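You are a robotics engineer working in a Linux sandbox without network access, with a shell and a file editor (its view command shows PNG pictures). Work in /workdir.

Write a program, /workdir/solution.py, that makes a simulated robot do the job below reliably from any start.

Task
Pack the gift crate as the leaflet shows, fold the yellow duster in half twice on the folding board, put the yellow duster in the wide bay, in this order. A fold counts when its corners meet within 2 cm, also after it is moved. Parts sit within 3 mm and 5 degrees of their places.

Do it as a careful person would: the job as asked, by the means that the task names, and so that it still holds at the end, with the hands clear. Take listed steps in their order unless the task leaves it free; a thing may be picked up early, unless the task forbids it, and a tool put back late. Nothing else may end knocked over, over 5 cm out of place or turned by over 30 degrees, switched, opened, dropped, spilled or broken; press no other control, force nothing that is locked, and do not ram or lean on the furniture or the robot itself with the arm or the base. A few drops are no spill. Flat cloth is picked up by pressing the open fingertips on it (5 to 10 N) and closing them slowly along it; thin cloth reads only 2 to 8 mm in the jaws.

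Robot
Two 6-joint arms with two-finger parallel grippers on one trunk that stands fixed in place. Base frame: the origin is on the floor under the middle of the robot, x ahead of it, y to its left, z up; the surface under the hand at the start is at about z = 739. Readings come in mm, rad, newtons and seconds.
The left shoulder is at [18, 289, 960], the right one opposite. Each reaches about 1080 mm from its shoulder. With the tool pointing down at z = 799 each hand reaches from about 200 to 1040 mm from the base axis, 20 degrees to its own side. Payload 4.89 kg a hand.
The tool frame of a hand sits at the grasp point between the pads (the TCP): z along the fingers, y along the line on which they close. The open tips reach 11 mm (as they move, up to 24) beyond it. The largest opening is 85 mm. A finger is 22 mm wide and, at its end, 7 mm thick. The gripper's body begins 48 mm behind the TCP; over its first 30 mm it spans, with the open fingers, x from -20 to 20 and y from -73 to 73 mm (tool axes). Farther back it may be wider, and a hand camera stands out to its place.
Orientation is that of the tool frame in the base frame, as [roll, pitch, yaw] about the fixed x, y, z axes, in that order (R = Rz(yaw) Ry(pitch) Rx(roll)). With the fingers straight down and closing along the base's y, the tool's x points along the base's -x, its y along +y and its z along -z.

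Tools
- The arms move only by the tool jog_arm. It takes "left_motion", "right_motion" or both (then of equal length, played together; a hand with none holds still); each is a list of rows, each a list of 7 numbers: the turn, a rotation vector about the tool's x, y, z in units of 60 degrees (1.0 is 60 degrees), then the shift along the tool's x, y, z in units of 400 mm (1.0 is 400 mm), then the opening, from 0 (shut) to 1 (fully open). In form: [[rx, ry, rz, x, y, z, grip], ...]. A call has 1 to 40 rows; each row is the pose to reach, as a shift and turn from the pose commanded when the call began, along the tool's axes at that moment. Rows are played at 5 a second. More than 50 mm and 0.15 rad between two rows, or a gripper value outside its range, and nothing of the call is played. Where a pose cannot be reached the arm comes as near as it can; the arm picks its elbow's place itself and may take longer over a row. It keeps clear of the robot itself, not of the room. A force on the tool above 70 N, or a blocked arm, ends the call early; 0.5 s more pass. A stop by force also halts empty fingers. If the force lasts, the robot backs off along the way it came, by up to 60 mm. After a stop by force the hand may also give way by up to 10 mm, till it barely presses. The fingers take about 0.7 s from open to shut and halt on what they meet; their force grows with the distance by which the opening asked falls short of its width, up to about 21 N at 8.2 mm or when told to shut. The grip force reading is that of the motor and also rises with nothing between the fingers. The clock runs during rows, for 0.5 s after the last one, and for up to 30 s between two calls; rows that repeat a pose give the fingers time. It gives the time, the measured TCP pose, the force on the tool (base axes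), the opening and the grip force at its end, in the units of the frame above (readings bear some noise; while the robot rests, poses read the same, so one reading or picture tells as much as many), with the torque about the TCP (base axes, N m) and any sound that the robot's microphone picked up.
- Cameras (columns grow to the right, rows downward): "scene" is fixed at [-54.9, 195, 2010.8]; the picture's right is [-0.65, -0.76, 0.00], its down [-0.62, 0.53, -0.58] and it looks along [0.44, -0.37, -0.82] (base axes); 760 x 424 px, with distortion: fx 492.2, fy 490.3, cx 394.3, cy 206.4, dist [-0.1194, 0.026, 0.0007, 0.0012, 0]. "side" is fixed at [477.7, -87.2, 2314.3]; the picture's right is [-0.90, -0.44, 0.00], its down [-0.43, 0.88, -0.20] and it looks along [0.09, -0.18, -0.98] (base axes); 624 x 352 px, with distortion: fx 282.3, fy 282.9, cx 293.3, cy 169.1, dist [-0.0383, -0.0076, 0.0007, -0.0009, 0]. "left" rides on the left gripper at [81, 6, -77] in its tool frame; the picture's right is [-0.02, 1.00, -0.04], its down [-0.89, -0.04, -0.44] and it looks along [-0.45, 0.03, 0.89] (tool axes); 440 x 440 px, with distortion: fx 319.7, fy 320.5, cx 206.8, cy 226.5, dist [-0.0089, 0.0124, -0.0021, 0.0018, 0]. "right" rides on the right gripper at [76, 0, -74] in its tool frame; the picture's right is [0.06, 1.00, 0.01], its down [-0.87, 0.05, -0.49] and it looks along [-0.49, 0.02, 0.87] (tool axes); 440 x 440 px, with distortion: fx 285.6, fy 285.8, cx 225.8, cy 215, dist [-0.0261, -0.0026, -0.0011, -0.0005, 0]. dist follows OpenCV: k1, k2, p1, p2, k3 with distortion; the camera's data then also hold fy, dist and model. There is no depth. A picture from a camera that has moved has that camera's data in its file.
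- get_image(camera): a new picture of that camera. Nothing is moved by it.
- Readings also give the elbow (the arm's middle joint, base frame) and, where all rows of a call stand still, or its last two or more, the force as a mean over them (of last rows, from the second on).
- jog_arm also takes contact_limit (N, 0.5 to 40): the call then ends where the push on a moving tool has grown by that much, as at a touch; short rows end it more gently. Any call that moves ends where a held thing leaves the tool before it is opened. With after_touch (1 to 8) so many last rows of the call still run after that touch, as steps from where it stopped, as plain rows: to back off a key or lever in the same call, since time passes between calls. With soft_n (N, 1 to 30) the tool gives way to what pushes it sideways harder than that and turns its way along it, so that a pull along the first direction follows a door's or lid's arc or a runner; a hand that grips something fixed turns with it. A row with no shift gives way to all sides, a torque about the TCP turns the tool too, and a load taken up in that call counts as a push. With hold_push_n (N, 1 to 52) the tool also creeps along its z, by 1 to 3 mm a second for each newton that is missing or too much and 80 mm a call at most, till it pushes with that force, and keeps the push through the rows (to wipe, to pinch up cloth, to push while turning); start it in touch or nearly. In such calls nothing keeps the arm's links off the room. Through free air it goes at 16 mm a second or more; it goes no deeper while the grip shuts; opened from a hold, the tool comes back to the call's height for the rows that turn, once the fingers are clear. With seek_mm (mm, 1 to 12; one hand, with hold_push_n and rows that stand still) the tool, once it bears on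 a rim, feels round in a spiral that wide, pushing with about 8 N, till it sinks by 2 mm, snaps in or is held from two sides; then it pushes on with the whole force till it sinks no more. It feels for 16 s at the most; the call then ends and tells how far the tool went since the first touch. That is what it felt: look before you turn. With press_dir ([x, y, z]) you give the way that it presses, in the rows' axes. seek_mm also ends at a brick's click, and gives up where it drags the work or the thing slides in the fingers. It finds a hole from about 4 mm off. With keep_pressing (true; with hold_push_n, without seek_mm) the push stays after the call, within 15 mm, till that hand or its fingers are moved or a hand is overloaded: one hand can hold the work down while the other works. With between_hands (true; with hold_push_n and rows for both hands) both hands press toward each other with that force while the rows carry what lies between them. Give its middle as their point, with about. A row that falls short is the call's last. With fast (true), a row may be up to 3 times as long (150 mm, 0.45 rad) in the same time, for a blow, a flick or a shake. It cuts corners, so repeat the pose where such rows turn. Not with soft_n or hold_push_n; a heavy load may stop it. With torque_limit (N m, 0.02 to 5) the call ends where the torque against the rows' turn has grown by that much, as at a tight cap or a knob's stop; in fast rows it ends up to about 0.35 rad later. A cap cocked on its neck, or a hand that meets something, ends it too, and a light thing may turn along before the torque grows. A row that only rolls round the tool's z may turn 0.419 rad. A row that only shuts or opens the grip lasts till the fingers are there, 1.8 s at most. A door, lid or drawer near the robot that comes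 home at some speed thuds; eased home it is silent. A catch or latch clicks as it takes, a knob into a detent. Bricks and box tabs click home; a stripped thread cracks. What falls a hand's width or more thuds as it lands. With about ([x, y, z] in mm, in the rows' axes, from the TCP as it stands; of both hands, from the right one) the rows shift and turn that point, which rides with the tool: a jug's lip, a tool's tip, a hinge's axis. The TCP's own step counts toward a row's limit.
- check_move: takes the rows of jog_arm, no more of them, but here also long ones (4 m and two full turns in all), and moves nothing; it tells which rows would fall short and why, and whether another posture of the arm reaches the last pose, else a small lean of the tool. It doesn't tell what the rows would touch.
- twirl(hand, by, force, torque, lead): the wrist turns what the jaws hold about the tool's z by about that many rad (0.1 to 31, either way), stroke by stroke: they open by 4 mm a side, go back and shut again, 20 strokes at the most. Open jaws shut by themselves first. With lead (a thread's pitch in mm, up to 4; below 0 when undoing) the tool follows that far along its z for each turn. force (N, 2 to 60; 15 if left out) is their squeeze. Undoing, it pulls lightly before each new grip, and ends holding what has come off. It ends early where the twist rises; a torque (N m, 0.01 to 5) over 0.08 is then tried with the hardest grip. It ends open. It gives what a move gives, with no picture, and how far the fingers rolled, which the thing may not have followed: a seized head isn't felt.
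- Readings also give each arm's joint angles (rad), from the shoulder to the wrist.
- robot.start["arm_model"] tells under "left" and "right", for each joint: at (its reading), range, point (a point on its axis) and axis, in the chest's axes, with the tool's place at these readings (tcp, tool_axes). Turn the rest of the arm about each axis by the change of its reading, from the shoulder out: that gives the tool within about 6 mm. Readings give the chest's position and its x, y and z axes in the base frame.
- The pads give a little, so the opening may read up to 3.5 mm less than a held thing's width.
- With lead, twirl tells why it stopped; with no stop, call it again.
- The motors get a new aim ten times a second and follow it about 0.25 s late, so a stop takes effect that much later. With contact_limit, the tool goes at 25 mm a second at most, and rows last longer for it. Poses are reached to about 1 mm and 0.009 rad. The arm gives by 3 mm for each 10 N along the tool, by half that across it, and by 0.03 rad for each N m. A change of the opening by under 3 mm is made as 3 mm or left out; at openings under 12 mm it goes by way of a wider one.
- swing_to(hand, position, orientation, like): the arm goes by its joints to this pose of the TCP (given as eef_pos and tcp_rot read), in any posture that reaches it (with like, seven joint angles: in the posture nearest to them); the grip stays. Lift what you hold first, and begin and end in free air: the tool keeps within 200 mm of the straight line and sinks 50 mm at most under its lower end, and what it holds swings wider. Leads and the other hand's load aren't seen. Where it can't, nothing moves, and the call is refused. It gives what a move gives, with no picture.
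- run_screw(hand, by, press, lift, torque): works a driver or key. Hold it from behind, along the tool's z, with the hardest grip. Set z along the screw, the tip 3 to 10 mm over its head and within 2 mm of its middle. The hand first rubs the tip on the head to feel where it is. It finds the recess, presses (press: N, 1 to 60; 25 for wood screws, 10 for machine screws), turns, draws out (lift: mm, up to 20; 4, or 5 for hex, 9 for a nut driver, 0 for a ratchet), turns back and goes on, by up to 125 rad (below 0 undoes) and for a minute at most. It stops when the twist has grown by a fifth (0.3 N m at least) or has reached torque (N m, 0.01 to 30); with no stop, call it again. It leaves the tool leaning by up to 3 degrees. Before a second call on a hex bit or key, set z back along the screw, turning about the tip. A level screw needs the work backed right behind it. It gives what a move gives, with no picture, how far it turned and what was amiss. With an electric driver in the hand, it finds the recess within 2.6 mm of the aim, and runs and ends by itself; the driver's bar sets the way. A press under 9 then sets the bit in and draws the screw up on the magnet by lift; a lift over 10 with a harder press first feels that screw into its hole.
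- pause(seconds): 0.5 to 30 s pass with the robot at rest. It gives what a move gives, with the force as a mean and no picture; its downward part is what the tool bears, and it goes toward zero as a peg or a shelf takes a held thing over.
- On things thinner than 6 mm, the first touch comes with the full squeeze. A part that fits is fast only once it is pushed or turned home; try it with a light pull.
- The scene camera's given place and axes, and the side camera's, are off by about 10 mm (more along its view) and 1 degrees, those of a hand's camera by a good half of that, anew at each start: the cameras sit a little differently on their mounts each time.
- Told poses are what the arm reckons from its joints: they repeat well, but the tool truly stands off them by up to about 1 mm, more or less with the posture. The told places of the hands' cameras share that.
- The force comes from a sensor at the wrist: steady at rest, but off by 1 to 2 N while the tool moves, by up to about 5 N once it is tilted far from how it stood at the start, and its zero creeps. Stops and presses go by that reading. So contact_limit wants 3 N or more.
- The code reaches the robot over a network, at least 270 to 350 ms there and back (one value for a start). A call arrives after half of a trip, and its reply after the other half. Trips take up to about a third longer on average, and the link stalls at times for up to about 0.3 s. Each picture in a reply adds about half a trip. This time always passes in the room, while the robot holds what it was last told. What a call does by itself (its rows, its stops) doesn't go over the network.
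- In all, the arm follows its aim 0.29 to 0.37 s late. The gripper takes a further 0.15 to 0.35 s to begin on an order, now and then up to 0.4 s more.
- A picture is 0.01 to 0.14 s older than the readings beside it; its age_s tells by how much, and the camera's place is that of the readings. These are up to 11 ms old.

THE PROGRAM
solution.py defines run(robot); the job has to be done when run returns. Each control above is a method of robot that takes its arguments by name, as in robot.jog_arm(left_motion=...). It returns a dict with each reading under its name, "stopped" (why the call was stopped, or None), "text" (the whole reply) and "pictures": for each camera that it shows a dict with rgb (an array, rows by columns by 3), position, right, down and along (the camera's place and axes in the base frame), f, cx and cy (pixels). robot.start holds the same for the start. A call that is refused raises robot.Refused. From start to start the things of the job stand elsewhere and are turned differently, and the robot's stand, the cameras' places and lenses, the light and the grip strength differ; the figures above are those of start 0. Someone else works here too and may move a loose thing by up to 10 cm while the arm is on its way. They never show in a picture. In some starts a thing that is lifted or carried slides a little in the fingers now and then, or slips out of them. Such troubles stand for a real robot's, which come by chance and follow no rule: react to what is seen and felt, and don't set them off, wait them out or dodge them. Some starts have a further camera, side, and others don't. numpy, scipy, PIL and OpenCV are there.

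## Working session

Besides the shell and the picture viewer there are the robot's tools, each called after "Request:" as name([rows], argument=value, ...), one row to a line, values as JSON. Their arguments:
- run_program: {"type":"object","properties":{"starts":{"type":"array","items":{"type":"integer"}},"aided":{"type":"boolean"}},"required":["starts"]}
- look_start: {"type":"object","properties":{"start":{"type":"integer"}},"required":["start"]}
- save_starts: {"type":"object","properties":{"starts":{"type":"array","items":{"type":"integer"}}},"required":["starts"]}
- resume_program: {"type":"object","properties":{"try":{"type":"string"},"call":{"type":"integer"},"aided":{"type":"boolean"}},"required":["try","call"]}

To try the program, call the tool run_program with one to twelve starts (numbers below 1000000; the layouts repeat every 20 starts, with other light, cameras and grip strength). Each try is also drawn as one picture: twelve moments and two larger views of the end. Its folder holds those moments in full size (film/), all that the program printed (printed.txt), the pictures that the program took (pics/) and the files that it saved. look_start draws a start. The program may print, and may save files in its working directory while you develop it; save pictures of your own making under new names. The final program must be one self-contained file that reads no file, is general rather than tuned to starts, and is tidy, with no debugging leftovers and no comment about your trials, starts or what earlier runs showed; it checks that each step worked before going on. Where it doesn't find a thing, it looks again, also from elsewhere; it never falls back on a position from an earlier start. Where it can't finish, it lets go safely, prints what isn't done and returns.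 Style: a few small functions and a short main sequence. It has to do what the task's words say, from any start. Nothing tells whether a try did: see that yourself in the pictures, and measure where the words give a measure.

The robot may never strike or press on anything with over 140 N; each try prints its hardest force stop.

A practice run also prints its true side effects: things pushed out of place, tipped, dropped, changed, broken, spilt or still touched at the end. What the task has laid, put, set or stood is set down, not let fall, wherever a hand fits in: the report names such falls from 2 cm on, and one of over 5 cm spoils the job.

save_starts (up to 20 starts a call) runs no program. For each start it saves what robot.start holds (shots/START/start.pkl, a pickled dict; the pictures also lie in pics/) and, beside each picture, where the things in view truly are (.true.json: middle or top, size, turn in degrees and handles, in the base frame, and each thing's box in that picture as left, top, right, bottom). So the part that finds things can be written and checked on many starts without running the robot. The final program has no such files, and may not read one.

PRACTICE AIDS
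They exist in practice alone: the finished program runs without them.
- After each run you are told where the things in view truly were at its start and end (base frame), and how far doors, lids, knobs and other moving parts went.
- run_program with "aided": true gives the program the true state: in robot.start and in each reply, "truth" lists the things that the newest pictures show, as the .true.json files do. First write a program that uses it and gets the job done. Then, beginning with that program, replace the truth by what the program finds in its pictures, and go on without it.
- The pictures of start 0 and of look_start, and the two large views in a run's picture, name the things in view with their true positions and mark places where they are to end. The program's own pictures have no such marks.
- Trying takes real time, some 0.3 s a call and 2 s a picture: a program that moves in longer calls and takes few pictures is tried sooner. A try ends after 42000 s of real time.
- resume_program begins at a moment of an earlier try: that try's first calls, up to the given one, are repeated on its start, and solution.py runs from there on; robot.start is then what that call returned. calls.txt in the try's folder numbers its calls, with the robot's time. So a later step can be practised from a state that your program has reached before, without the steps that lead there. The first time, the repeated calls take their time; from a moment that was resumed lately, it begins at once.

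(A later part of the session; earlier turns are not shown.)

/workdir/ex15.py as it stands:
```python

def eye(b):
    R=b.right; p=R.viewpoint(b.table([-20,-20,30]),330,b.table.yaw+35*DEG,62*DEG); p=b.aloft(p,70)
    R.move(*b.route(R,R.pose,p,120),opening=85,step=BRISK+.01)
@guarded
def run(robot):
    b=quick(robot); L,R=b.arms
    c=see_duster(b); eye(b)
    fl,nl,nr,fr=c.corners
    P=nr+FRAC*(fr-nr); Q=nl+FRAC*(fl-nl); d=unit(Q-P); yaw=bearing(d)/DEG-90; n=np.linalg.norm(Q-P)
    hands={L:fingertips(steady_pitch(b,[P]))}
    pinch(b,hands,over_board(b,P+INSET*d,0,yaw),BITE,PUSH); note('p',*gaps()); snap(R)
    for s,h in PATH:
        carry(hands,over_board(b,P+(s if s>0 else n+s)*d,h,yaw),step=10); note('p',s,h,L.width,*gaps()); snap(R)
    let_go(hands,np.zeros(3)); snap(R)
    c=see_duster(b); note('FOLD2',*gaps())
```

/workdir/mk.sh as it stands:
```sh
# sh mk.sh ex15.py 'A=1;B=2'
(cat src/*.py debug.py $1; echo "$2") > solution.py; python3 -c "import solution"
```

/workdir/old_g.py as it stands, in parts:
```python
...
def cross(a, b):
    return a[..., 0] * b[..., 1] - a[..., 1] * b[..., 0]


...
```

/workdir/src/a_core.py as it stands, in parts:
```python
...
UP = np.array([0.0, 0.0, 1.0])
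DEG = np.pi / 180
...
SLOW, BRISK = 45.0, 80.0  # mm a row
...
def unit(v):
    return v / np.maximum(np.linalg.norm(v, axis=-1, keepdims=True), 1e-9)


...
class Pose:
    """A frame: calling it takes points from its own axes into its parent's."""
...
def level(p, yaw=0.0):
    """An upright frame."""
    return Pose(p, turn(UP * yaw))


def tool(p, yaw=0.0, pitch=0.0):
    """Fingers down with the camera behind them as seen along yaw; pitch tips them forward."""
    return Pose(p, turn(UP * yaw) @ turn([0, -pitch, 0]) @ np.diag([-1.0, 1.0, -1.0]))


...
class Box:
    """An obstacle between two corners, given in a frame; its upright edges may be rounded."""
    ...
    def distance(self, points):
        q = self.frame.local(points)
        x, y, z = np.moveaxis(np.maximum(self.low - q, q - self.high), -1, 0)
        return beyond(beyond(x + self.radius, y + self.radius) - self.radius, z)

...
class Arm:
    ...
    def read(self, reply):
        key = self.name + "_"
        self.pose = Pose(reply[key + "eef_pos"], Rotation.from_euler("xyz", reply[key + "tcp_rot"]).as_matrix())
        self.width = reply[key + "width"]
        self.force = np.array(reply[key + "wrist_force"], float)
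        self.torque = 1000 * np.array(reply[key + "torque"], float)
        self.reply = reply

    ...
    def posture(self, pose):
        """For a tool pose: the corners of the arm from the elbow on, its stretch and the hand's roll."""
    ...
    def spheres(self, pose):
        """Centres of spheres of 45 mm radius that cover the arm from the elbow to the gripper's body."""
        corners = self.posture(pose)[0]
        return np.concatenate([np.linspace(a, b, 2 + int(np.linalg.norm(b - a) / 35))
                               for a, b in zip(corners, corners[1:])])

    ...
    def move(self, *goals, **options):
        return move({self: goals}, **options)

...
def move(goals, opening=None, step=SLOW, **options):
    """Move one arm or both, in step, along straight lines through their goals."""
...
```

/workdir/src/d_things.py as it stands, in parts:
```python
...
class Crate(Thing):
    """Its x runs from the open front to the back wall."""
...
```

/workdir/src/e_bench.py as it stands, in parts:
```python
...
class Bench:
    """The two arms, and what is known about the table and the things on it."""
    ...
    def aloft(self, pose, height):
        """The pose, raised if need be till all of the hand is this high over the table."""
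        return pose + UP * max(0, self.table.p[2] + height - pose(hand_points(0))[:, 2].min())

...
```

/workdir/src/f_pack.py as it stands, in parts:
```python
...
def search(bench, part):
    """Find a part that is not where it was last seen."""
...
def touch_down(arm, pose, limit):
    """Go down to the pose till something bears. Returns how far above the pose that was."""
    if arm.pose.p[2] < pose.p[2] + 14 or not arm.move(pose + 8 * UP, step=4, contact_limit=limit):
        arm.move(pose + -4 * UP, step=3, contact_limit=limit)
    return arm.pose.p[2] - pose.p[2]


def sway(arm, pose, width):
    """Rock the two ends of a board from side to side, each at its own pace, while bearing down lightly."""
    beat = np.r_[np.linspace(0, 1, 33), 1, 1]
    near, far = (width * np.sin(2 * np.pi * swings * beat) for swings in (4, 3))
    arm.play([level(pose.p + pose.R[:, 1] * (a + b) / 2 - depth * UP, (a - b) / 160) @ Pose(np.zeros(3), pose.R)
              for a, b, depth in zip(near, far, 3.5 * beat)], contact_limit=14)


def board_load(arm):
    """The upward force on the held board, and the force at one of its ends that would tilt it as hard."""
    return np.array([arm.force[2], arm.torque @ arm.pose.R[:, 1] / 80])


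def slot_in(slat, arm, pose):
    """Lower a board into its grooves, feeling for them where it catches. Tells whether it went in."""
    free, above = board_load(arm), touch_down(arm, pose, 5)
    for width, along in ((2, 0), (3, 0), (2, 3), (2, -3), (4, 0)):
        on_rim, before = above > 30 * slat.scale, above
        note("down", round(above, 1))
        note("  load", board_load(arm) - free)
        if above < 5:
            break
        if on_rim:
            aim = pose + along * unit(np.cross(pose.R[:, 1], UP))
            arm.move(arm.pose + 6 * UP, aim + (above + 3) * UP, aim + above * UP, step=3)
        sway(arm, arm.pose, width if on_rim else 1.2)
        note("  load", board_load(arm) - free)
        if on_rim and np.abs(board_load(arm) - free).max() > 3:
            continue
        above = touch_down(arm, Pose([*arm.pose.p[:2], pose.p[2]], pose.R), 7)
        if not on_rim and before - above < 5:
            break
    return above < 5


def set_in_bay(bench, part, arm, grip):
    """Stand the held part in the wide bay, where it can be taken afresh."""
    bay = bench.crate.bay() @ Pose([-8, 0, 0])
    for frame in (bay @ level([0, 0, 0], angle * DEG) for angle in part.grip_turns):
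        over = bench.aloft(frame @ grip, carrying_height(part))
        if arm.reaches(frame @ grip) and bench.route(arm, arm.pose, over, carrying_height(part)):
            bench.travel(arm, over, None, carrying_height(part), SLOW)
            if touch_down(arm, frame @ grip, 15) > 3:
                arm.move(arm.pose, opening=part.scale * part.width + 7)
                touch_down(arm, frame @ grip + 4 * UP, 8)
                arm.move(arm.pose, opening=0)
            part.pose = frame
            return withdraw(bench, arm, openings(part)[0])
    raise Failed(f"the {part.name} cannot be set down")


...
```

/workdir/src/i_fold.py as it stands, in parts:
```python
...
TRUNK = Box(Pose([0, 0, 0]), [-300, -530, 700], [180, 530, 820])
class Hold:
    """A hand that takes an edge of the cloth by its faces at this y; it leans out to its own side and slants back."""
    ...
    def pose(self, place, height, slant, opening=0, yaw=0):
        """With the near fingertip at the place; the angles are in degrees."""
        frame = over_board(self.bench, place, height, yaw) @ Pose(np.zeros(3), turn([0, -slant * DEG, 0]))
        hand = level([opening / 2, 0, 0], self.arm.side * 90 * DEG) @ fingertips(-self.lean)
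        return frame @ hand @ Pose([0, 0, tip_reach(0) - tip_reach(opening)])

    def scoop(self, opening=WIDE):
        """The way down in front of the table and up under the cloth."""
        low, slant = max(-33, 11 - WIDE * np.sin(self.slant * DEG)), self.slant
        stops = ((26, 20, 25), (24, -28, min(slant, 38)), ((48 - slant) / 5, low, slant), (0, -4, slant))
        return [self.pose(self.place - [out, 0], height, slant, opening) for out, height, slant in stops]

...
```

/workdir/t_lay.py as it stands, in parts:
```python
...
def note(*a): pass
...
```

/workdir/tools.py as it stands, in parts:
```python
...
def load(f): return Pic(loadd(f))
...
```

```bash
cd /workdir && for s in 0 1 3 4 8 11; do echo == $s; awk '/PACKED/{exit} {print}' runs/061_start$s/notes.txt | grep -E -A3 'down [1-5][0-9]\.[0-9]$' | grep -v -e '^--' -e crate| cut -c1-70 | head -24 | paste -s -d'|' ; done
```

```text
== 0
169 down 29.6|169   load [1.7  0.66]|177   load [10.    0.18]|179 BLOCKED (-0.4 0.5 1.3 y0 t8)|227 down 30.0|227   load [0.4  0.27]|237   load [-0.1  -0.32]|240 down -1.3
== 1
132 down 41.7|132   load [ 1.2  -0.27]|143   load [-0.3  0.3]|148 down -0.4|300 down 54.5|300   load [-0.8   0.42]|310   load [-1.2  -0.38]|314 down 16.6|314   load [ 0.4  -0.25]|321   load [ 7.3  -2.31]|323 BLOCKED (2.3 -0.1 -15.5 y0 t0)|649 down 42.3|649   load [ 1.9  -0.03]|659   load [0.2  0.59]|664 down 0.5
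== 3
132 down 53.9|132   load [ 1.2 -0.1]|142   load [-0.4   0.04]|145 down 19.0|145   load [ 0.7  -1.13]|153   load [ 7.6  -0.73]|154 BLOCKED (-1.0 -0.0 -18.5 y-0 t0)
== 4
288 down 57.5|288   load [-0.1  -0.12]|298   load [-0.2  -0.51]|301 down 19.5|301   load [ 1.4  -0.74]|309   load [ 8.2  -1.03]|310 BLOCKED (1.9 0.3 -17.9 y-0 t0)|630 down 38.8|630   load [-0.3  -1.54]|640   load [ 0.   -0.75]|644 down 0.7
== 8
194 down 25.2|194   load [ 0.4  -0.03]|202   load [-0.5  -1.36]|204 BLOCKED (-1.5 0.1 1.2 y0 t13)|260 down 24.1|260   load [ 0.   -0.39]|268   load [3.8  1.14]|270 BLOCKED (1.3 -0.3 3.5 y0 t15)
== 11
126 down 43.1|126   load [1.7  0.91]|136   load [0.   1.04]|141 down 0.1|185 down 42.5|185   load [-0.3  -1.76]|195   load [0.4  0.01]|200 down 0.1|300 down 39.3|300   load [-1.5  0.7]|310   load [-0.5  -0.24]|314 down -0.7|643 down 40.3|643   load [ 1.4  -1.05]|653   load [-0.3  -1.96]|657 down 0.4
```

```bash
cd /workdir && python3 - <<'E'
p='src/f_pack.py'; s=open(p).read()
old=s[s.index('def slot_in('):s.index('def set_in_bay')]
new='''def slot_in(slat, arm, pose):
    """Lower a board into its grooves, feeling for them at the rim. Tells whether it went all the way in."""
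    free, rim = board_load(arm), slat.scale * (Crate.RIM - Crate.FLOOR)
    for width, along in ((1.5, 0), (3, 0), (2, 3), (2, -3), (4, 0)):
        aim = pose + along * unit(np.cross(pose.R[:, 1], UP))
        arm.move(aim + (arm.pose.p[2] - pose.p[2]) * UP, aim + (rim - 1) * UP, step=4, contact_limit=4)
        entry = arm.pose.p[2] - pose.p[2]
        sway(arm, arm.pose, width)
        note("  load", round(entry - rim, 1), board_load(arm) - free)
        if np.abs(board_load(arm) - free).max() < 2.5:
            return entry - touch_down(arm, Pose([*arm.pose.p[:2], pose.p[2]], pose.R), 7) > 0.8 * rim
        note("down", round(entry, 1))
        arm.move(arm.pose + 10 * UP, step=4)
    return False


'''
s=s.replace(old,new).replace('zip(near, far, 3.5 * beat)','zip(near, far, 5 * beat)')
open(p,'w').write(s)
E
cat t_sel.py t_by.py; python3 - <<'E'
import json
for s in range(12):
    L=json.load(open(f'/workdir/runs/061_start{s}/log.json'))['looks']
    print(s,[ (next((n for n in l['by'][3:] if n not in('slide',)),'')[:5]) for l in L if 'see_duster' in l['by']])
E
```

```text
# python3 t_sel.py SCALE COLS run:i,j ...   (indices into see_duster looks)
from dev import *
exec(use('a_','b_','c_','g_'))
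ims=[]; sc=float(sys.argv[1]); cols=int(sys.argv[2])
for a in sys.argv[3:]:
    pat,idx=a.split(':')
    for d in sorted(glob.glob('runs/'+pat),key=lambda d:int(d.split('start')[1])):
        L=[(p,l) for p,l in looks(globals(),d) if 'see_duster' in l['by']]
        for i in (range(len(L)) if idx=='' else map(int,idx.split(','))):
            if not -len(L)<=i<len(L): ims.append(np.zeros((400,400,3),np.uint8)); continue
            p,l=L[i]; table=level(l['table'][:3],l['table'][3]); T=get(l['truth'] or [],'duster'); C=table.local(T[0]['own_corners']) if T else np.zeros((0,3))
            ims.append(clothim(globals(),p,table,None,C,txt=f'{d.split("start")[1]} #{i} t{l["t"]:.0f} {T[0]["lies_open"] if T else ""}'))
save('v/a.png',cv2.resize(tile(ims,cols),None,fx=sc,fy=sc,interpolation=cv2.INTER_AREA))
# python3 t_by.py SCALE COLS run:func:i,j ...
from dev import *
exec(use('a_','b_','c_'))
ims=[]
for a in sys.argv[3:]:
    pat,fn,idx=a.split(':')
    for d in sorted(glob.glob('runs/'+pat)):
        L=[(p,l) for p,l in looks(globals(),d) if not fn or fn in l['by']]
        for i in idx.split(','):
            p,l=min(L,key=lambda v:abs(v[1]['t']-float(i[1:]))) if i[0]=='t' else L[int(i)]
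            im=p.rgb.copy(); cv2.putText(im,f'{d.split("start")[1]} t{l["t"]:.0f} {l["arm"][0]}',(2,22),0,.8,(0,255,255),2); ims.append(im)
sc=float(sys.argv[1]); save('v/a.png',cv2.resize(tile(ims,int(sys.argv[2])),None,fx=sc,fy=sc,interpolation=cv2.INTER_AREA))
0 ['fold_', 'fold_', 'pull', 'pull', 'pull', 'pull', 'dangl', 'dangl', 'offer', 'turn_', 'pull', 'pull', 'offer', 'turn_', 'offer']
1 ['fold_', 'fold_', 'pull', 'pull', 'pull', 'pull', 'dangl', 'dangl', 'pull', 'pull', 'dangl', 'dangl', 'pull', 'pull', 'dangl', 'pull', 'pull', 'dangl', 'offer', 'turn_', 'pull', 'pull', 'pull', 'pull', 'offer', 'turn_', 'offer']
2 ['fold_', 'fold_', 'pull', 'pull', 'pull', 'pull', 'dangl', 'dangl', 'pull', 'pull', 'dangl', 'dangl', 'offer']
3 ['fold_', 'fold_', 'pull', 'pull', 'pull', 'pull', 'dangl', 'dangl', 'pull', 'pull', 'dangl', 'dangl', 'offer']
4 ['fold_', 'fold_', 'pull', 'pull', 'pull', 'pull', 'dangl', 'dangl', 'offer', 'turn_', 'pull', 'pull', 'offer', 'turn_', 'offer']
5 ['fold_', 'fold_', 'pull', 'pull', 'pull', 'pull', 'dangl', 'offer', 'turn_', 'pull', 'pull', 'pull', 'pull', 'offer', 'turn_', 'offer']
6 ['fold_', 'fold_', 'pull', 'pull', 'pull', 'pull', 'dangl', 'offer', 'turn_', 'pull', 'pull', 'offer', 'turn_', 'offer']
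7 ['fold_', 'fold_', 'pull', 'pull', 'pull', 'pull', 'dangl', 'offer', 'turn_', 'pull', 'pull', 'offer', 'turn_', 'offer']
8 ['fold_', 'fold_', 'pull', 'pull', 'pull', 'pull', 'dangl', 'dangl', 'pull', 'pull', 'dangl', 'dangl', 'pull', 'pull', 'dangl', 'pull', 'pull', 'dangl', 'dangl', 'offer', 'turn_', 'pull', 'pull', 'pull', 'pull', 'offer', 'turn_', 'offer']
9 ['fold_', 'fold_', 'pull', 'pull', 'pull', 'pull', 'dangl', 'dangl', 'offer', 'turn_', 'pull', 'pull', 'pull', 'pull']
10 ['fold_', 'fold_', 'pull', 'pull', 'pull', 'pull', 'dangl', 'dangl', 'pull', 'pull', 'dangl', 'offer', 'turn_', 'pull', 'pull', 'offer']
11 ['fold_', 'fold_', 'pull', 'pull', 'pull', 'pull', 'dangl', 'offer', 'turn_', 'pull', 'pull', 'offer', 'turn_', 'offer']
```

```bash
cd /workdir && python3 t_sel.py 0.8 4 '061_start0:7' '061_start1:17' '061_start2:11' '061_start3:11' '061_start4:7' '061_start5:6' '061_start6:6' '061_start7:6' '061_start8:18' '061_start9:7' '061_start10:10' '061_start11:6'
```

```text
(no output)
```

View /workdir/v/a.png

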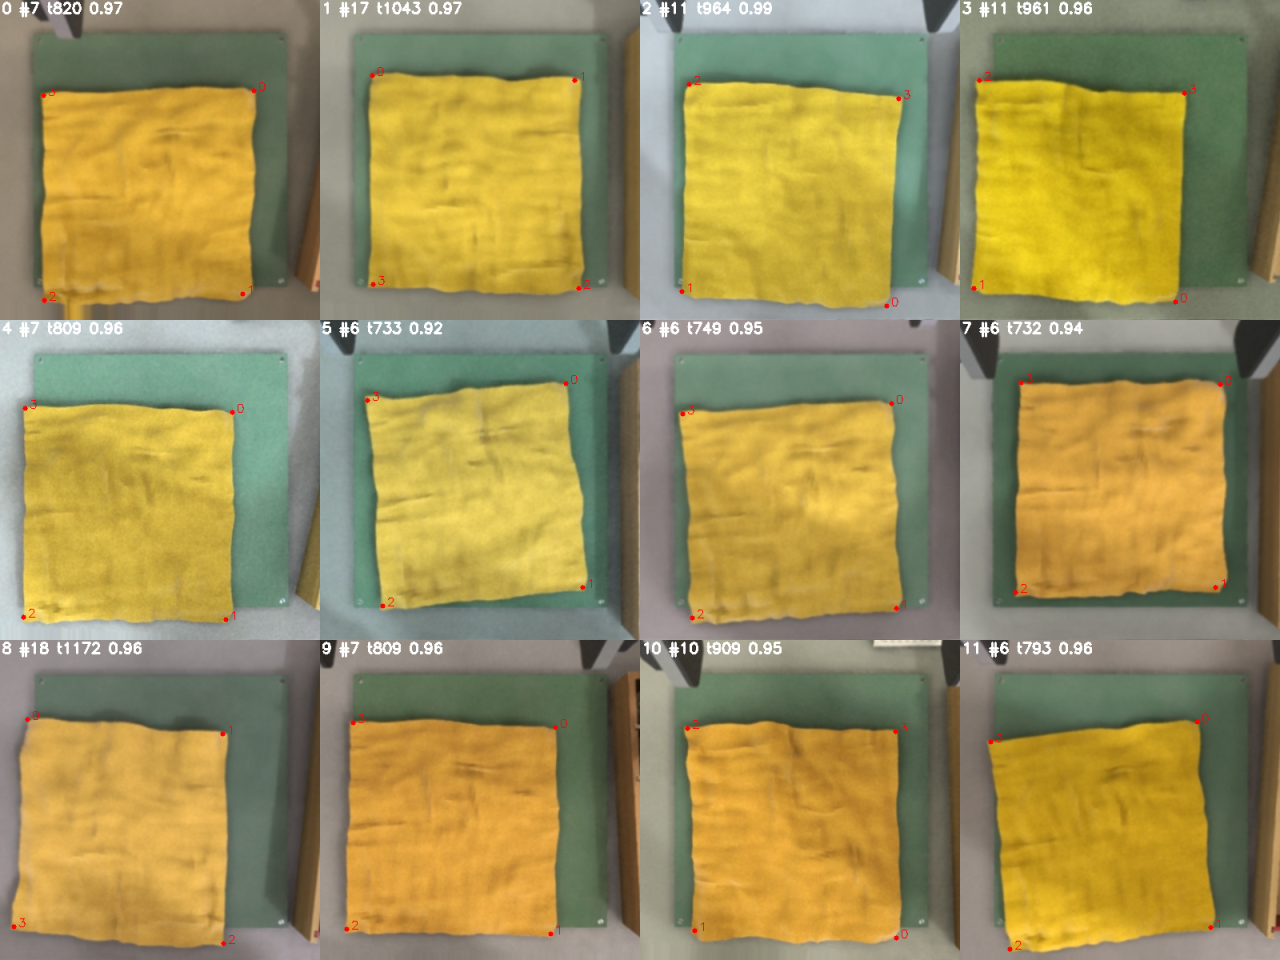

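```bash
cd /workdir && for s in 1 2 8; do echo == $s; grep -B1 ROUND runs/061_start$s/notes.txt | grep -v '^--' | cut -c1-125; done; python3 t_sel.py 0.6 5 '061_start0:9,11,12,13,14' '061_start5:8,12,13,14,15' '061_start6:8,10,11,12,13' '061_start9:9,10,11,12,13'
```

```text
== 1
794   see 0.91 [271. 265.] 1.089 1 [259 250 215 263]
794 ROUND [200, 258, 251, 250, 331, 345] [[75, -113, 6], [-125, -123, 6], [-154, 127, 12], [105, 135, 6]]
820   see 0.95 [276. 265.] 1.068 -1 [260 250 251 258]
820 ROUND [253, 258, 252, 256, 365, 356] [[86, -115, 6], [-167, -106, 2], [-169, 146, 12], [90, 142, 6]]
885   see 0.95 [274. 269.] 1.069 11 [258 254 248 257]
885 ROUND [255, 257, 259, 248, 367, 354] [[-122, -153, 6], [-166, 98, 6], [88, 148, 11], [123, -107, 6]]
910   see 0.95 [274. 268.] 1.076 -2 [257 256 246 258]
910 ROUND [253, 256, 258, 256, 368, 356] [[-178, -103, 1], [-162, 150, 6], [96, 143, 12], [78, -114, 6]]
976   see 0.98 [272. 271.] 1.066 2 [250 254 261 261]
976 ROUND [257, 259, 262, 255, 371, 361] [[-174, 143, 1], [83, 148, 6], [93, -114, 11], [-166, -113, 4]]
1043   see 0.97 [276. 268.] 1.047 0 [261 262 259 256]
1043 ROUND [253, 257, 260, 261, 371, 358] [[106, 135, 6], [100, -118, 7], [-161, -123, 12], [-155, 134, 6]]
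== 2
843   see 0.93 [270. 265.] 1.074 3 [257 253 237 256]
843 ROUND [235, 255, 248, 256, 360, 343] [[96, -112, 6], [-140, -117, 6], [-171, 129, 12], [84, 144, 6]]
870   see 0.99 [274. 266.] 1.077 -2 [260 245 259 256]
870 ROUND [260, 256, 249, 256, 362, 360] [[86, -116, 6], [-174, -98, 1], [-160, 150, 15], [96, 141, 6]]
935   see 0.99 [275. 273.] 1.067 2 [258 254 258 265]
935 ROUND [257, 262, 257, 261, 372, 362] [[-174, -126, 1], [-176, 132, 1], [81, 145, 11], [88, -117, 6]]
964   see 0.99 [276. 272.] 1.064 -3 [259 253 256 265]
964 ROUND [256, 262, 259, 259, 371, 362] [[-183, -108, 1], [-164, 147, 6], [95, 138, 11], [77, -124, 6]]
== 8
868   see 0.93 [272. 265.] 1.073 2 [263 251 239 255]
868 ROUND [237, 261, 253, 249, 355, 352] [[76, -87, 6], [-162, -90, 5], [-177, 163, 1], [84, 163, 6]]
899   see 0.95 [271. 267.] 1.077 -1 [264 251 240 256]
899 ROUND [243, 263, 254, 251, 360, 355] [[70, -85, 6], [-174, -76, 1], [-176, 178, 1], [87, 165, 6]]
973   see 0.95 [276. 265.] 1.066 5 [257 247 261 254]
973 ROUND [254, 253, 257, 259, 370, 353] [[-156, -113, 6], [-167, 141, 6], [89, 165, 6], [102, -89, 6]]
1001   see 0.96 [278. 264.] 1.068 2 [256 246 257 260]
1001 ROUND [252, 258, 256, 256, 370, 353] [[-170, -93, 6], [-163, 159, 5], [94, 168, 5], [87, -91, 6]]
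1073   see 0.96 [272. 271.] 1.069 1 [254 245 265 262]
1073 ROUND [256, 264, 261, 253, 371, 361] [[-168, 167, 2], [89, 166, 7], [95, -96, 6], [-169, -87, 7]]
1143   see 0.97 [279. 266.] 1.066 6 [258 262 260 246]
1143 ROUND [247, 263, 260, 257, 372, 354] [[85, 166, 3], [102, -81, 9], [-157, -118, 9], [-171, 145, 6]]
1172   see 0.96 [278. 265.] 1.065 -3 [260 260 261 240]
1172 ROUND [245, 262, 262, 259, 371, 355] [[100, 166, 2], [83, -79, 8], [-180, -79, 5], [-159, 183, 5]]
```

View /workdir/v/a.png

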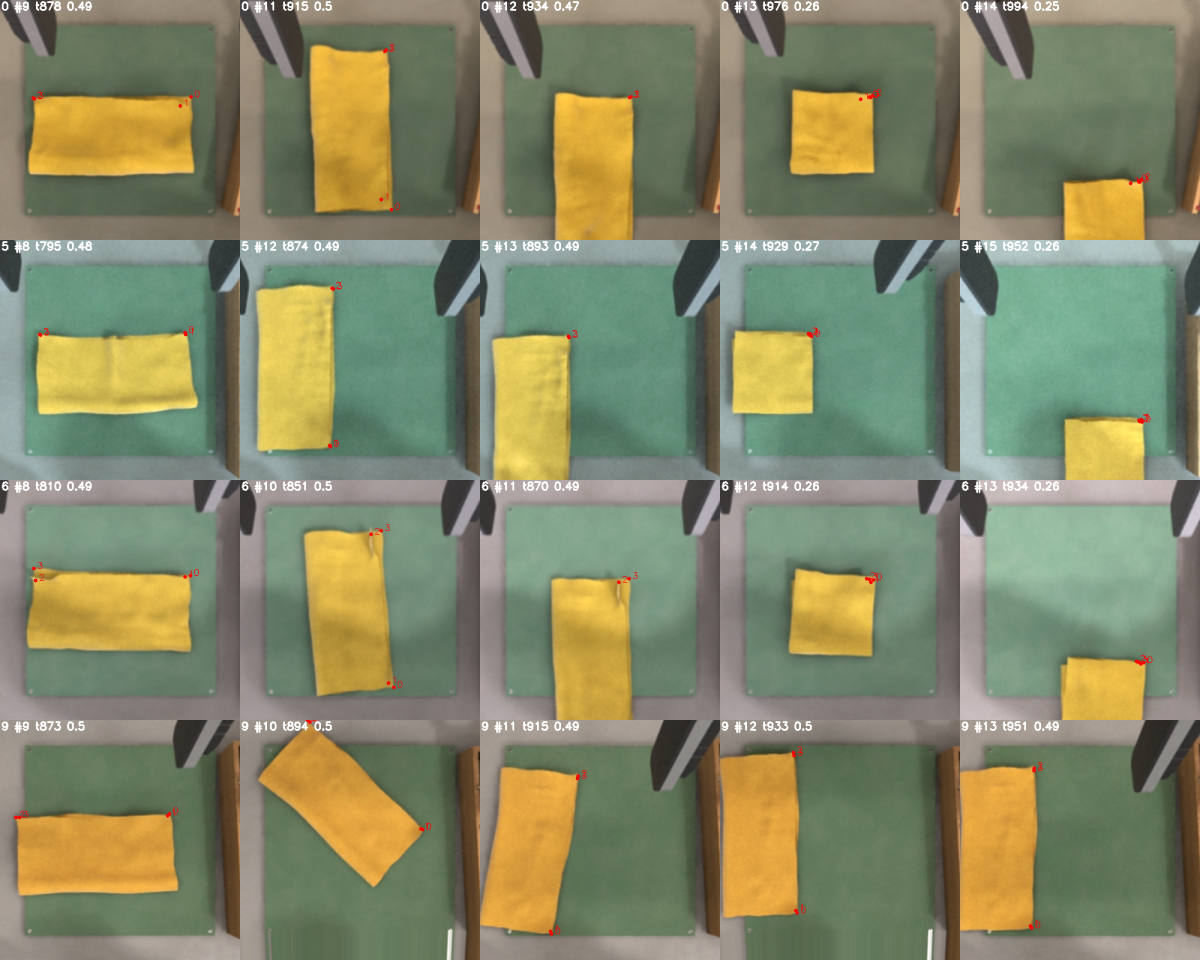

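```bash
cd /workdir && python3 t_by.py 0.6 5 '061_start0:take_edge:1,3' '061_start0:turn_over:1,3' '061_start0:put_away:-1' '061_start7:take_edge:1,3' '061_start7:turn_over:1,3' '061_start7:put_away:-1' '061_start6:take_edge:0,2' '061_start6:turn_over:0,2' '061_start6:put_away:-1'; for s in 0 7; do awk '/FLAT/,/FOLD1/' runs/061_start$s/notes.txt | grep -v load | cut -c1-140; done
```

```text
820 FLAT True -204.0 10
820 edge [-176.59   15.5 ] 1
833 !! left stopped in row 2 (left hand): the held thing left the tool; the commanded pose is now the measured one [-2.1  0.3 -2.7] insist s
837   see 0.94 [265. 272.] 1.054 0 [254 257 242 261]
841 hold left 119 30 48
845 hold right -78 30 48
852 took [2.1, 2.9] [247, 254, 244, 260, 369, 341] [[33, -118, 5], [-213, -93, 1], [-220, 150, 12], [34, 142, 6]]
855 p 0.2 [1.5, 2.1] [205, 210, 244, 260, 339, 314] [[33, -118, 5], [-165, -95, 56], [-166, 149, 68], [35, 143, 6]]
858 p 0.5 [1.5, 2.1] [162, 164, 246, 260, 313, 288] [[36, -118, 5], [-94, -98, 100], [-90, 148, 114], [34, 142, 6]]
861 p 0.8 [1.5, 2.1] [83, 79, 247, 260, 276, 255] [[36, -118, 5], [-26, -101, 58], [-14, 146, 69], [34, 142, 6]]
863 p 1 [1.5, 2.1] [32, 28, 247, 261, 265, 245] [[39, -119, 5], [20, -102, 25], [35, 146, 34], [35, 143, 6]]
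867 p 1.09 [15.6, 16.0] [27, 2, 245, 261, 263, 243] [[39, -119, 5], [24, -100, 18], [37, 145, 6], [35, 143, 5]]
869 p 1.05 [15.6, 16.0] [27, 2, 245, 261, 263, 243] [[39, -119, 5], [24, -100, 18], [37, 145, 6], [35, 143, 5]]
878   see 0.49 [133. 276.] 1.072 0 [122 270 123 259]
878 FOLD1 [27, 2, 245, 261, 263, 243] [[39, -119, 5], [24, -100, 18], [37, 145, 6], [35, 143, 5]]
732 FLAT True -204.0 10
732 edge [-143.     2.5] 2
748 !! left stopped in row 2 (left hand): the held thing left the tool; the commanded pose is now the measured one [-1.5 -0.2 -3.5] insist s
753   see 0.91 [263. 268.] 1.059 -1 [260 249 241 253]
757 hold left 98 30 48
761 hold right -91 30 48
768 took [1.7, 2.7] [247, 259, 241, 253, 364, 342] [[22, -139, 6], [-222, -107, 19], [-219, 134, 6], [39, 114, 8]]
772 p 0.2 [1.7, 2.0] [205, 215, 240, 252, 336, 311] [[23, -138, 6], [-170, -108, 69], [-168, 132, 62], [41, 113, 8]]
775 p 0.5 [1.7, 2.0] [166, 164, 244, 252, 312, 284] [[28, -139, 6], [-93, -113, 117], [-91, 132, 107], [39, 114, 8]]
778 p 0.8 [1.7, 2.0] [84, 79, 244, 252, 276, 245] [[28, -139, 6], [-19, -116, 73], [-16, 128, 63], [39, 114, 8]]
781 p 1 [1.7, 2.0] [43, 24, 245, 257, 268, 237] [[32, -142, 6], [19, -119, 41], [34, 126, 29], [40, 115, 8]]
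786 p 1.09 [15.6, 16.0] [21, 10, 247, 257, 265, 238] [[31, -142, 6], [33, -123, 16], [37, 124, 14], [40, 115, 8]]
788 p 1.05 [15.6, 16.0] [21, 10, 247, 257, 265, 238] [[31, -142, 6], [33, -123, 16], [37, 124, 14], [40, 115, 8]]
797   see 0.47 [135. 281.] 1.053 0 [131 272 119 266]
797 FOLD1 [21, 10, 247, 257, 265, 238] [[31, -142, 6], [33, -123, 16], [37, 124, 14], [40, 115, 8]]
```

View /workdir/v/a.png

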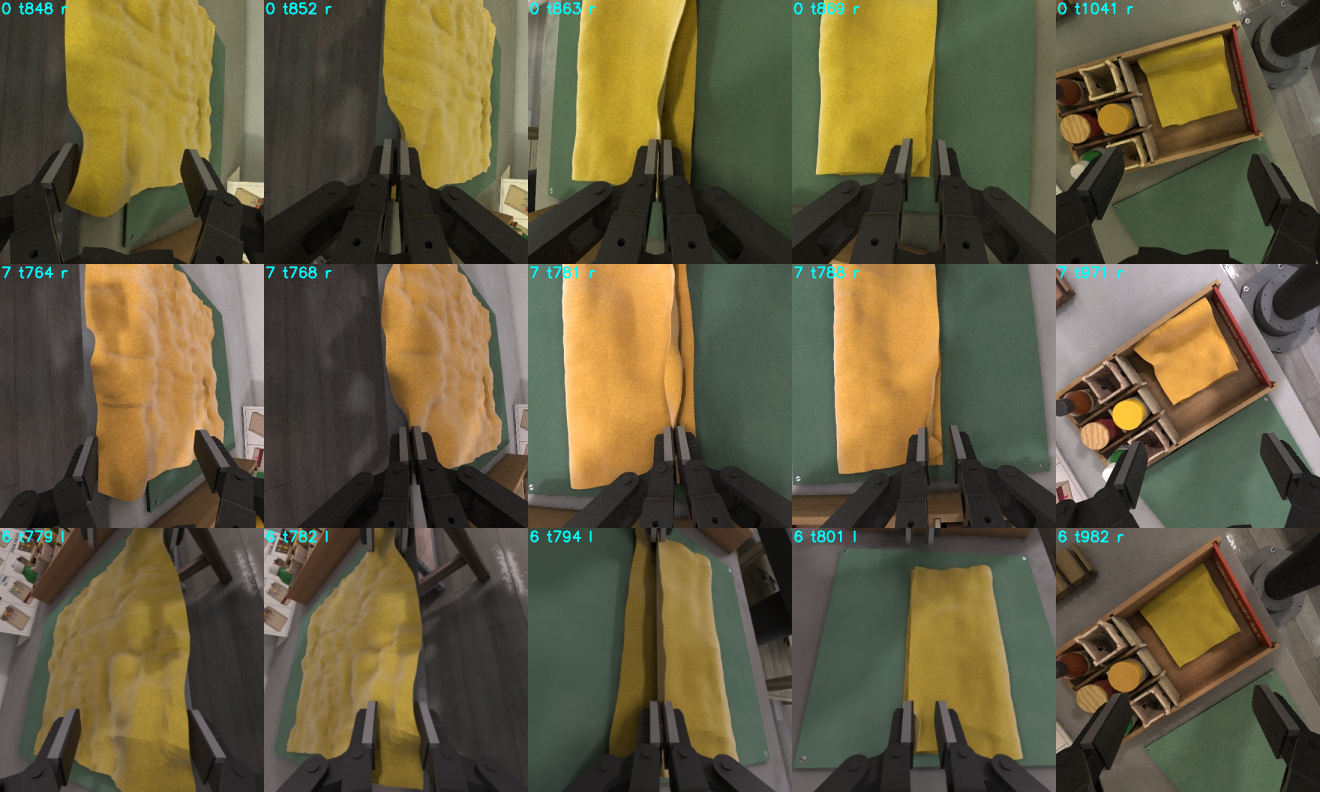

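```bash
cd /workdir
cat t_lay.py; cat ex21.py; grep -n -E 'check_move' runs/061_start2/calls.txt | head -5 | cut -c1-300; grep -E '!!|>>' runs/061_start10/notes.txt | tail -4 | cut -c1-250; grep -h '!!.*take_edge' runs/061*/notes.txt | cut -c1-200;  grep -h -E '!!|>>' runs/061*/notes.txt | grep -v 'left the tool' | cut -c1-150 | awk '{$1=""; print}' | sed 's/[-0-9.]\+/N/g' | sort | uniq -c | sort -rn | head -20
```

```text
from dev import *
import pickle
exec(use('a_','b_','c_','d_','e_','f_','g_','h_','i_'))
def note(*a): pass
B=[]
for s,t in sorted(pickle.load(open('cal/tables.pkl','rb')).values(),key=lambda v:v[0]):
    class Rb: start=pickle.load(open(f'shots/{s}/start.pkl','rb'))
    b=Bench(Rb); b.table=level(t[:3],t[3]); b.front=-204.5; b.s=s
    T=[t for f in glob.glob(f'shots/{s}/pics/*.true.json') for t in (lambda j:j if isinstance(j,list) else j.get('things',[]))(json.load(open(f)))]
    c=[t for t in T if 'gift crate' in t['name']][0]; b.T=T
    b.crate=Crate(); b.crate.scale=c['size'][0]/176; b.crate.pose=level([*c['centre'][:2],t[2]],t[3]+wrap((c['yaw']+90)*DEG-t[3],np.pi/2))
    for p in b.parts: p.scale=b.crate.scale; p.pose=seat_of(b,p); b.packed.append(p)
    B.append(b)

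@guarded
def run(robot):
    import pickle,re
    b=Bench(robot); L,R=b.arms; R.move(R.rest); L.move(tool(L.base+[300,250,100],45*DEG),L.rest,step=BRISK); out=[]; b.front=-204.5
    robot.get_image(camera='scene')
    for s,t in sorted(pickle.load(open('/workdir/cal/tables.pkl','rb')).values(),key=lambda v:v[0]):
        b.table=level(t[:3],t[3]); line=[]
        for lean in(0,15,30,45):
            for y in(-90,-60,-30,0):
                h=Hold(b,R,y,lean); S=h.scoop()
                P=[R.pose,b.aloft(S[0],115)]+S+[h.pose([-160,y],48,20)]
                Q=[p for a,c in zip(P,P[1:]) for p in R.line(a,c,5)]
                txt=robot.check_move(right_motion=R.rows(Q,[65]*len(Q)))['text']; out.append(txt)
                m=re.search(r'row (\d+)',txt)
                line.append(('B' if 'body' in txt else 'A' if 'other arm' in txt else 'x')+m.group(1).ljust(2) if m else '.  ')
            line.append('|')
        note('%2d'%s,*line)
    open('texts.txt','w').write('\n'.join(out))
500:500 985.0 s check_move
502:502 988.6 s check_move
503:503 989.0 s check_move
904 !! left stopped in row 2 (left hand): the held thing left the tool; the commanded pose is now the measured one [ 0.7 -0.2 -1.2] insist slide
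924 !! left stopped in row 2 (left hand): the held thing left the tool; the commanded pose is now the measured one [-1.7  0.7 -2.5] insist slide
1032 !! left stopped in row 2 (left hand): the held thing left the tool; the commanded pose is now the measured one [-1.5  1.1 -2.7] insist slide
1048 !! right stopped in row 4 (right hand): the arm was blocked; the commanded pose is now the measured one [-11.47   4.     6.13] take_edge fold
945 !! right stopped in row 7 (right hand): the arm was blocked (forearm on something outside); the commanded pose is now the measured one [ -8.87   0.81 -26.01] take_edge fold
1048 !! right stopped in row 4 (right hand): the arm was blocked; the commanded pose is now the measured one [-11.47   4.     6.13] take_edge fold
838 !! left stopped in row 7 (right hand): the arm was blocked (forearm on something outside); the commanded pose is now the measured one [ -9.44   0.46 -27.73] take_edge fold
838 !! right stopped in row 7 (right hand): the arm was blocked (forearm on something outside); the commanded pose is now the measured one [ -9.18   0.34 -27.13] take_edge fold
942 !! right stopped in row 7 (right hand): the arm was blocked (forearm on something outside); the commanded pose is now the measured one [-20.03   1.9  -15.53] take_edge fold
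      6  !! left None [N N N] press slide
      3  >> right hand OOR: row N (row N: the arm would meet the robot's body; short by N mm and N rad)
      3  !! left None [ N N N] press slide
      2  !! right the arm fell short [N N N ] fold first_fold
      2  !! right stopped in row N (right hand): the arm was blocked (forearm on something outside); the commanded pose is now the measured one [ N N
      1  !! right stopped in row N (right hand): the arm was blocked; the commanded pose is now the measured one [N N N] take_edge fold
      1  !! right stopped in row N (right hand): the arm was blocked (forearm on something outside); the commanded pose is now the measured one [N N
      1  !! left the arm fell short [N N N] fold first_fold
      1  !! left the arm fell short [ N N N] fold first_fold
      1  !! left stopped in row N (right hand): the arm was blocked (forearm on something outside); the commanded pose is now the measured one [ N N
```

```bash
cd /workdir && grep -E '!!|>>' runs/061*/notes.txt | grep -v -e 'left the tool' -e blocked | cut -c9-170; sed -n 498,505p runs/061_start2/calls.txt; grep -A4 -B4 check_move runs/061_start3/calls.txt | cut -c1-100;  awk '$2>776 && $2<786' runs/061_start6/calls.txt | cut -c1-200
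cat > t_x.py <<'E'
from t_lay import *
for s,a,y,lean,sl in [(0,1,-78,30,48),(0,1,2,45,48),(1,1,-92,30,48),(10,1,-86,15,40),(10,1,27,45,48),(4,1,-53,45,48),(4,1,3,45,48),(4,1,-46,0,48),(11,1,-78,0,48),(11,0,116,45,40),(6,1,-83,30,48),(7,1,-91,30,48),(8,1,-59,45,48),(5,1,-98,30,48),(5,1,-50,0,32),(8,1,-50,12,40),(2,0,114,45,48),(3,0,146,45,48)]:
    b=[b for b in B if b.s%20==s][0]; arm=b.arms[a]; h=Hold(b,arm,y,lean,sl); T=Box(b.table,[-204.5,-675,-40],[490,900,0])
    D=np.array([T.distance(arm.posture(p)[0]) for p in h.scoop()])
    print(s,arm.name,y,lean,sl,[round(T.distance(arm.spheres(p)).min()) for p in h.scoop()],D[2].round(),[round(TRUNK.distance(arm.spheres(p)).min()) for p in h.scoop()])
E
python3 t_x.py
```

```text
_start11/notes.txt:906 !! left None [ 0.67 -0.26  7.55] press slide
_start11/notes.txt:969 !! left None [ 0.83 -0.18  7.53] press slide
_start4/notes.txt:757 !! left None [1.07 0.63 6.97] press slide
_start4/notes.txt:842 >> right hand OOR: row 7 (row 7: the arm would meet the robot's body; short by 6.0 mm and 0.0 rad)
_start5/notes.txt:712 !! left None [0.78 0.3  7.01] press slide
_start5/notes.txt:767 !! left the arm fell short [12.76  1.71 12.62] fold first_fold
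_start5/notes.txt:767 !! right the arm fell short [15.68  4.24 14.5 ] fold first_fold
_start5/notes.txt:767 >> right hand OOR: row 4 (row 4: the arm would meet the robot's body; short by 3.0 mm and 0.0 rad)
_start6/notes.txt:782 !! left the arm fell short [ 8.98 -2.15  9.93] fold first_fold
_start6/notes.txt:782 !! right the arm fell short [14.24 -1.17 13.6 ] fold first_fold
_start6/notes.txt:782 >> right hand OOR: row 5 (row 5: the arm would meet the robot's body; short by 6.0 mm and 0.0 rad)
_start6/notes.txt:859 !! left None [0.06 0.14 7.34] press slide
_start6/notes.txt:922 !! left None [0.73 0.09 7.22] press slide
_start8/notes.txt:1051 !! left None [0.59 0.48 7.08] press slide
_start9/notes.txt:761 !! left None [0.96 0.27 7.36] press slide
_start9/notes.txt:789 !! left None [ 1.37 -0.18  7.26] press slide
498 983.8 s jog_arm
499 984.2 s get_image
500 985.0 s check_move
501 988.2 s jog_arm
502 988.6 s check_move
503 989.0 s check_move
507 976.5 s jog_arm
508 978.1 s jog_arm
509 980.1 s jog_arm
510 980.5 s get_image
511 981.1 s check_move
512 984.3 s jog_arm
513 984.6 s check_move
514 985.0 s check_move
515 985.3 s check_move
421 776.6 s jog_arm
422 779.4 s jog_arm
423 779.7 s get_image
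424 780.2 s get_image
425 782.3 s jog_arm
426 782.6 s get_image
427 783.1 s get_image
428 785.6 s jog_arm
0 right -78 30 48 [153, 116, 91, 115] [464. 100.  91. 195. 196. 211. 224. 102.] [153, 88, 86, 86]
0 right 2 45 48 [134, 69, 44, 69] [417.  51.  44. 151. 152. 172. 183.  83.] [157, 124, 126, 126]
1 right -92 30 48 [153, 116, 101, 123] [473. 109. 101. 199. 201. 211. 224. 102.] [142, 79, 79, 79]
10 right -86 15 40 [164, 127, 111, 135] [484. 141. 138. 214. 212. 233. 247. 111.] [140, 58, 46, 75]
10 right 27 45 48 [133, 64, 37, 66] [390.  38.  37. 140. 140. 172. 183.  83.] [73, 32, 32, 32]
4 right -53 45 48 [134, 68, 42, 68] [428.  49.  42. 150. 151. 172. 183.  83.] [81, 45, 47, 47]
4 right 3 45 48 [134, 66, 39, 67] [419.  45.  39. 148. 148. 172. 183.  83.] [89, 52, 54, 54]
4 right -46 0 48 [166, 129, 115, 138] [487. 155. 149. 244. 245. 242. 257. 115.] [172, 84, 43, 72]
11 right -78 0 48 [166, 129, 115, 138] [516. 157. 152. 243. 243. 242. 257. 115.] [167, 88, 50, 79]
11 left 116 45 40 [134, 97, 81, 106] [610. 316. 326. 239. 250. 170. 181.  81.] [176, 109, 99, 127]
6 right -83 30 48 [153, 116, 89, 113] [468.  97.  89. 194. 194. 211. 224. 102.] [124, 45, 38, 41]
7 right -91 30 48 [153, 116, 91, 115] [469.  99.  91. 195. 196. 211. 224. 102.] [151, 85, 83, 84]
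8 right -59 45 48 [134, 83, 61, 81] [429.  69.  61. 157. 160. 172. 183.  83.] [93, 52, 54, 54]
5 right -98 30 48 [153, 116, 99, 121] [461. 108.  99. 198. 200. 211. 224. 102.] [116, 41, 37, 37]
5 right -50 0 32 [166, 125, 116, 137] [473. 190. 187. 246. 248. 243. 258. 116.] [154, 93, 97, 120]
8 right -50 12 40 [165, 128, 111, 136] [482. 153. 147. 229. 230. 235. 250. 111.] [134, 56, 43, 72]
2 left 114 45 48 [134, 97, 83, 107] [646. 321. 333. 237. 248. 172. 183.  83.] [135, 122, 123, 124]
3 left 146 45 48 [134, 97, 83, 107] [649. 323. 335. 238. 249. 172. 183.  83.] [108, 84, 87, 88]
```

```bash
cd /workdir && cat > ex26.py <<'E'

@guarded
def run(robot):
    import pickle,re
    b=Bench(robot); L,R=b.arms; R.move(R.rest); L.move(tool(L.base+[300,250,100],45*DEG),step=BRISK); out=[]; b.front=-204.5
    def rows(h):
        A=h.arm; S=h.scoop(); P=[A.pose,b.aloft(S[0],115)]+S+[h.scoop(0)[-1],h.pose(h.place+[49,0],48,20)]
        Q=[p for k,(a,c) in enumerate(zip(P,P[1:])) for p in A.line(a,c,8 if k==0 else 2)]
        return A.rows(Q,[72]*(len(Q)-4)+[36,0,0,0])
    def ask(*hs):
        txt=robot.check_move(**{h.arm.name+'_motion':rows(h) for h in hs})['text']; out.append(str([(h.arm.name,h.place[1],h.lean,h.slant) for h in hs])+' '+txt.replace('\n',' '))
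        m=re.search(r'row (\d+)',txt)
        return ('B' if 'body' in txt else 'A' if 'other arm' in txt else 'x')+m.group(1).ljust(2) if m else '.  '
    for s,t in sorted(pickle.load(open('/workdir/cal/tables.pkl','rb')).values(),key=lambda v:v[0]):
        if s%20 not in (2,3): continue
        b.table=level(t[:3],t[3])
        for y in(-30,10,50):
          for both in (0,1):
            line=[]
            for lean in(0,15,30,45):
                for sl in(48,40,32,24):
                    line.append(ask(Hold(b,R,y-100,lean,sl),*[Hold(b,L,y+100,45,48)]*both))
                line.append('|')
            note('%2d %3d'%(s,y),both,*line)
    open('texts.txt','w').write('\n'.join(out))
E
sh mk.sh ex26.py ''
```

```text
(no output)
```

Request:
run_program(starts=[2])

```text
start 2: the program ran to its end; ended at 80 s after 194 calls; force stops 0; side effects: none; picture: runs/062_start2/film.png
truly, at the start (base frame, mm): long pale divider middle [713.0, 52.0, 764.0], turned -77.0 degrees; short dark divider middle [648.0, 41.0, 764.0], turned -76.0 degrees; long pale divider middle [746.0, 60.0, 764.0], turned -77.0 degrees; short dark divider middle [683.0, 36.0, 764.0], turned -77.0 degrees; name board middle [614.0, 38.0, 764.0], turned -74.0 degrees; feed bottle middle [501.0, 56.0, 783.0], turned -84.0 degrees; twine spool middle [497.0, -128.0, 771.0], turned -44.0 degrees; oil bottle middle [430.0, 38.0, 783.0], turned 61.0 degrees; seedling pot middle [576.0, -70.0, 771.0], turned -84.0 degrees; wax jar middle [527.0, -1.0, 770.0], turned 102.0 degrees; seedling pot middle [448.0, -63.0, 771.0], turned -60.0 degrees; yellow duster middle [439.0, 507.0, 761.0], its own corners [[501.0, 590.0, 759.0], [524.0, 527.0, 752.0], [342.0,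 417.0, 746.0], [409.0, 580.0, 754.0]], 34% lying open; folding board top [462.0, 516.0, 745.0], turned -77.0 degrees; wide bay top [468.0, 241.0, 746.0], turned -83.0 degrees; gift crate middle [524.0, 248.0, 763.0], turned -83.0 degrees; wooden pot middle [888.0, -220.0, 1208.0], turned -74.0 degrees
truly, at the end (base frame, mm): long pale divider middle [713.0, 52.0, 764.0], turned -77.0 degrees; short dark divider middle [648.0, 41.0, 764.0], turned -76.0 degrees; long pale divider middle [746.0, 60.0, 764.0], turned -77.0 degrees; short dark divider middle [683.0, 36.0, 764.0], turned -77.0 degrees; name board middle [614.0, 38.0, 764.0], turned -74.0 degrees; feed bottle middle [501.0, 56.0, 783.0], turned -84.0 degrees; twine spool middle [497.0, -128.0, 771.0], turned -44.0 degrees; oil bottle middle [430.0, 38.0, 783.0], turned 61.0 degrees; seedling pot middle [576.0, -70.0, 771.0], turned -84.0 degrees; wax jar middle [527.0, -1.0, 770.0], turned 102.0 degrees; seedling pot middle [448.0, -63.0, 771.0], turned -60.0 degrees; yellow duster middle [439.0, 507.0, 761.0], its own corners [[501.0, 590.0, 759.0], [524.0, 527.0, 752.0], [342.0, 417.0, 746.0], [409.0, 580.0, 754.0]], 34% lying open; folding board top [462.0, 516.0, 745.0], turned -77.0 degrees; wide bay top [468.0, 241.0, 746.0], turned -83.0 degrees
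```

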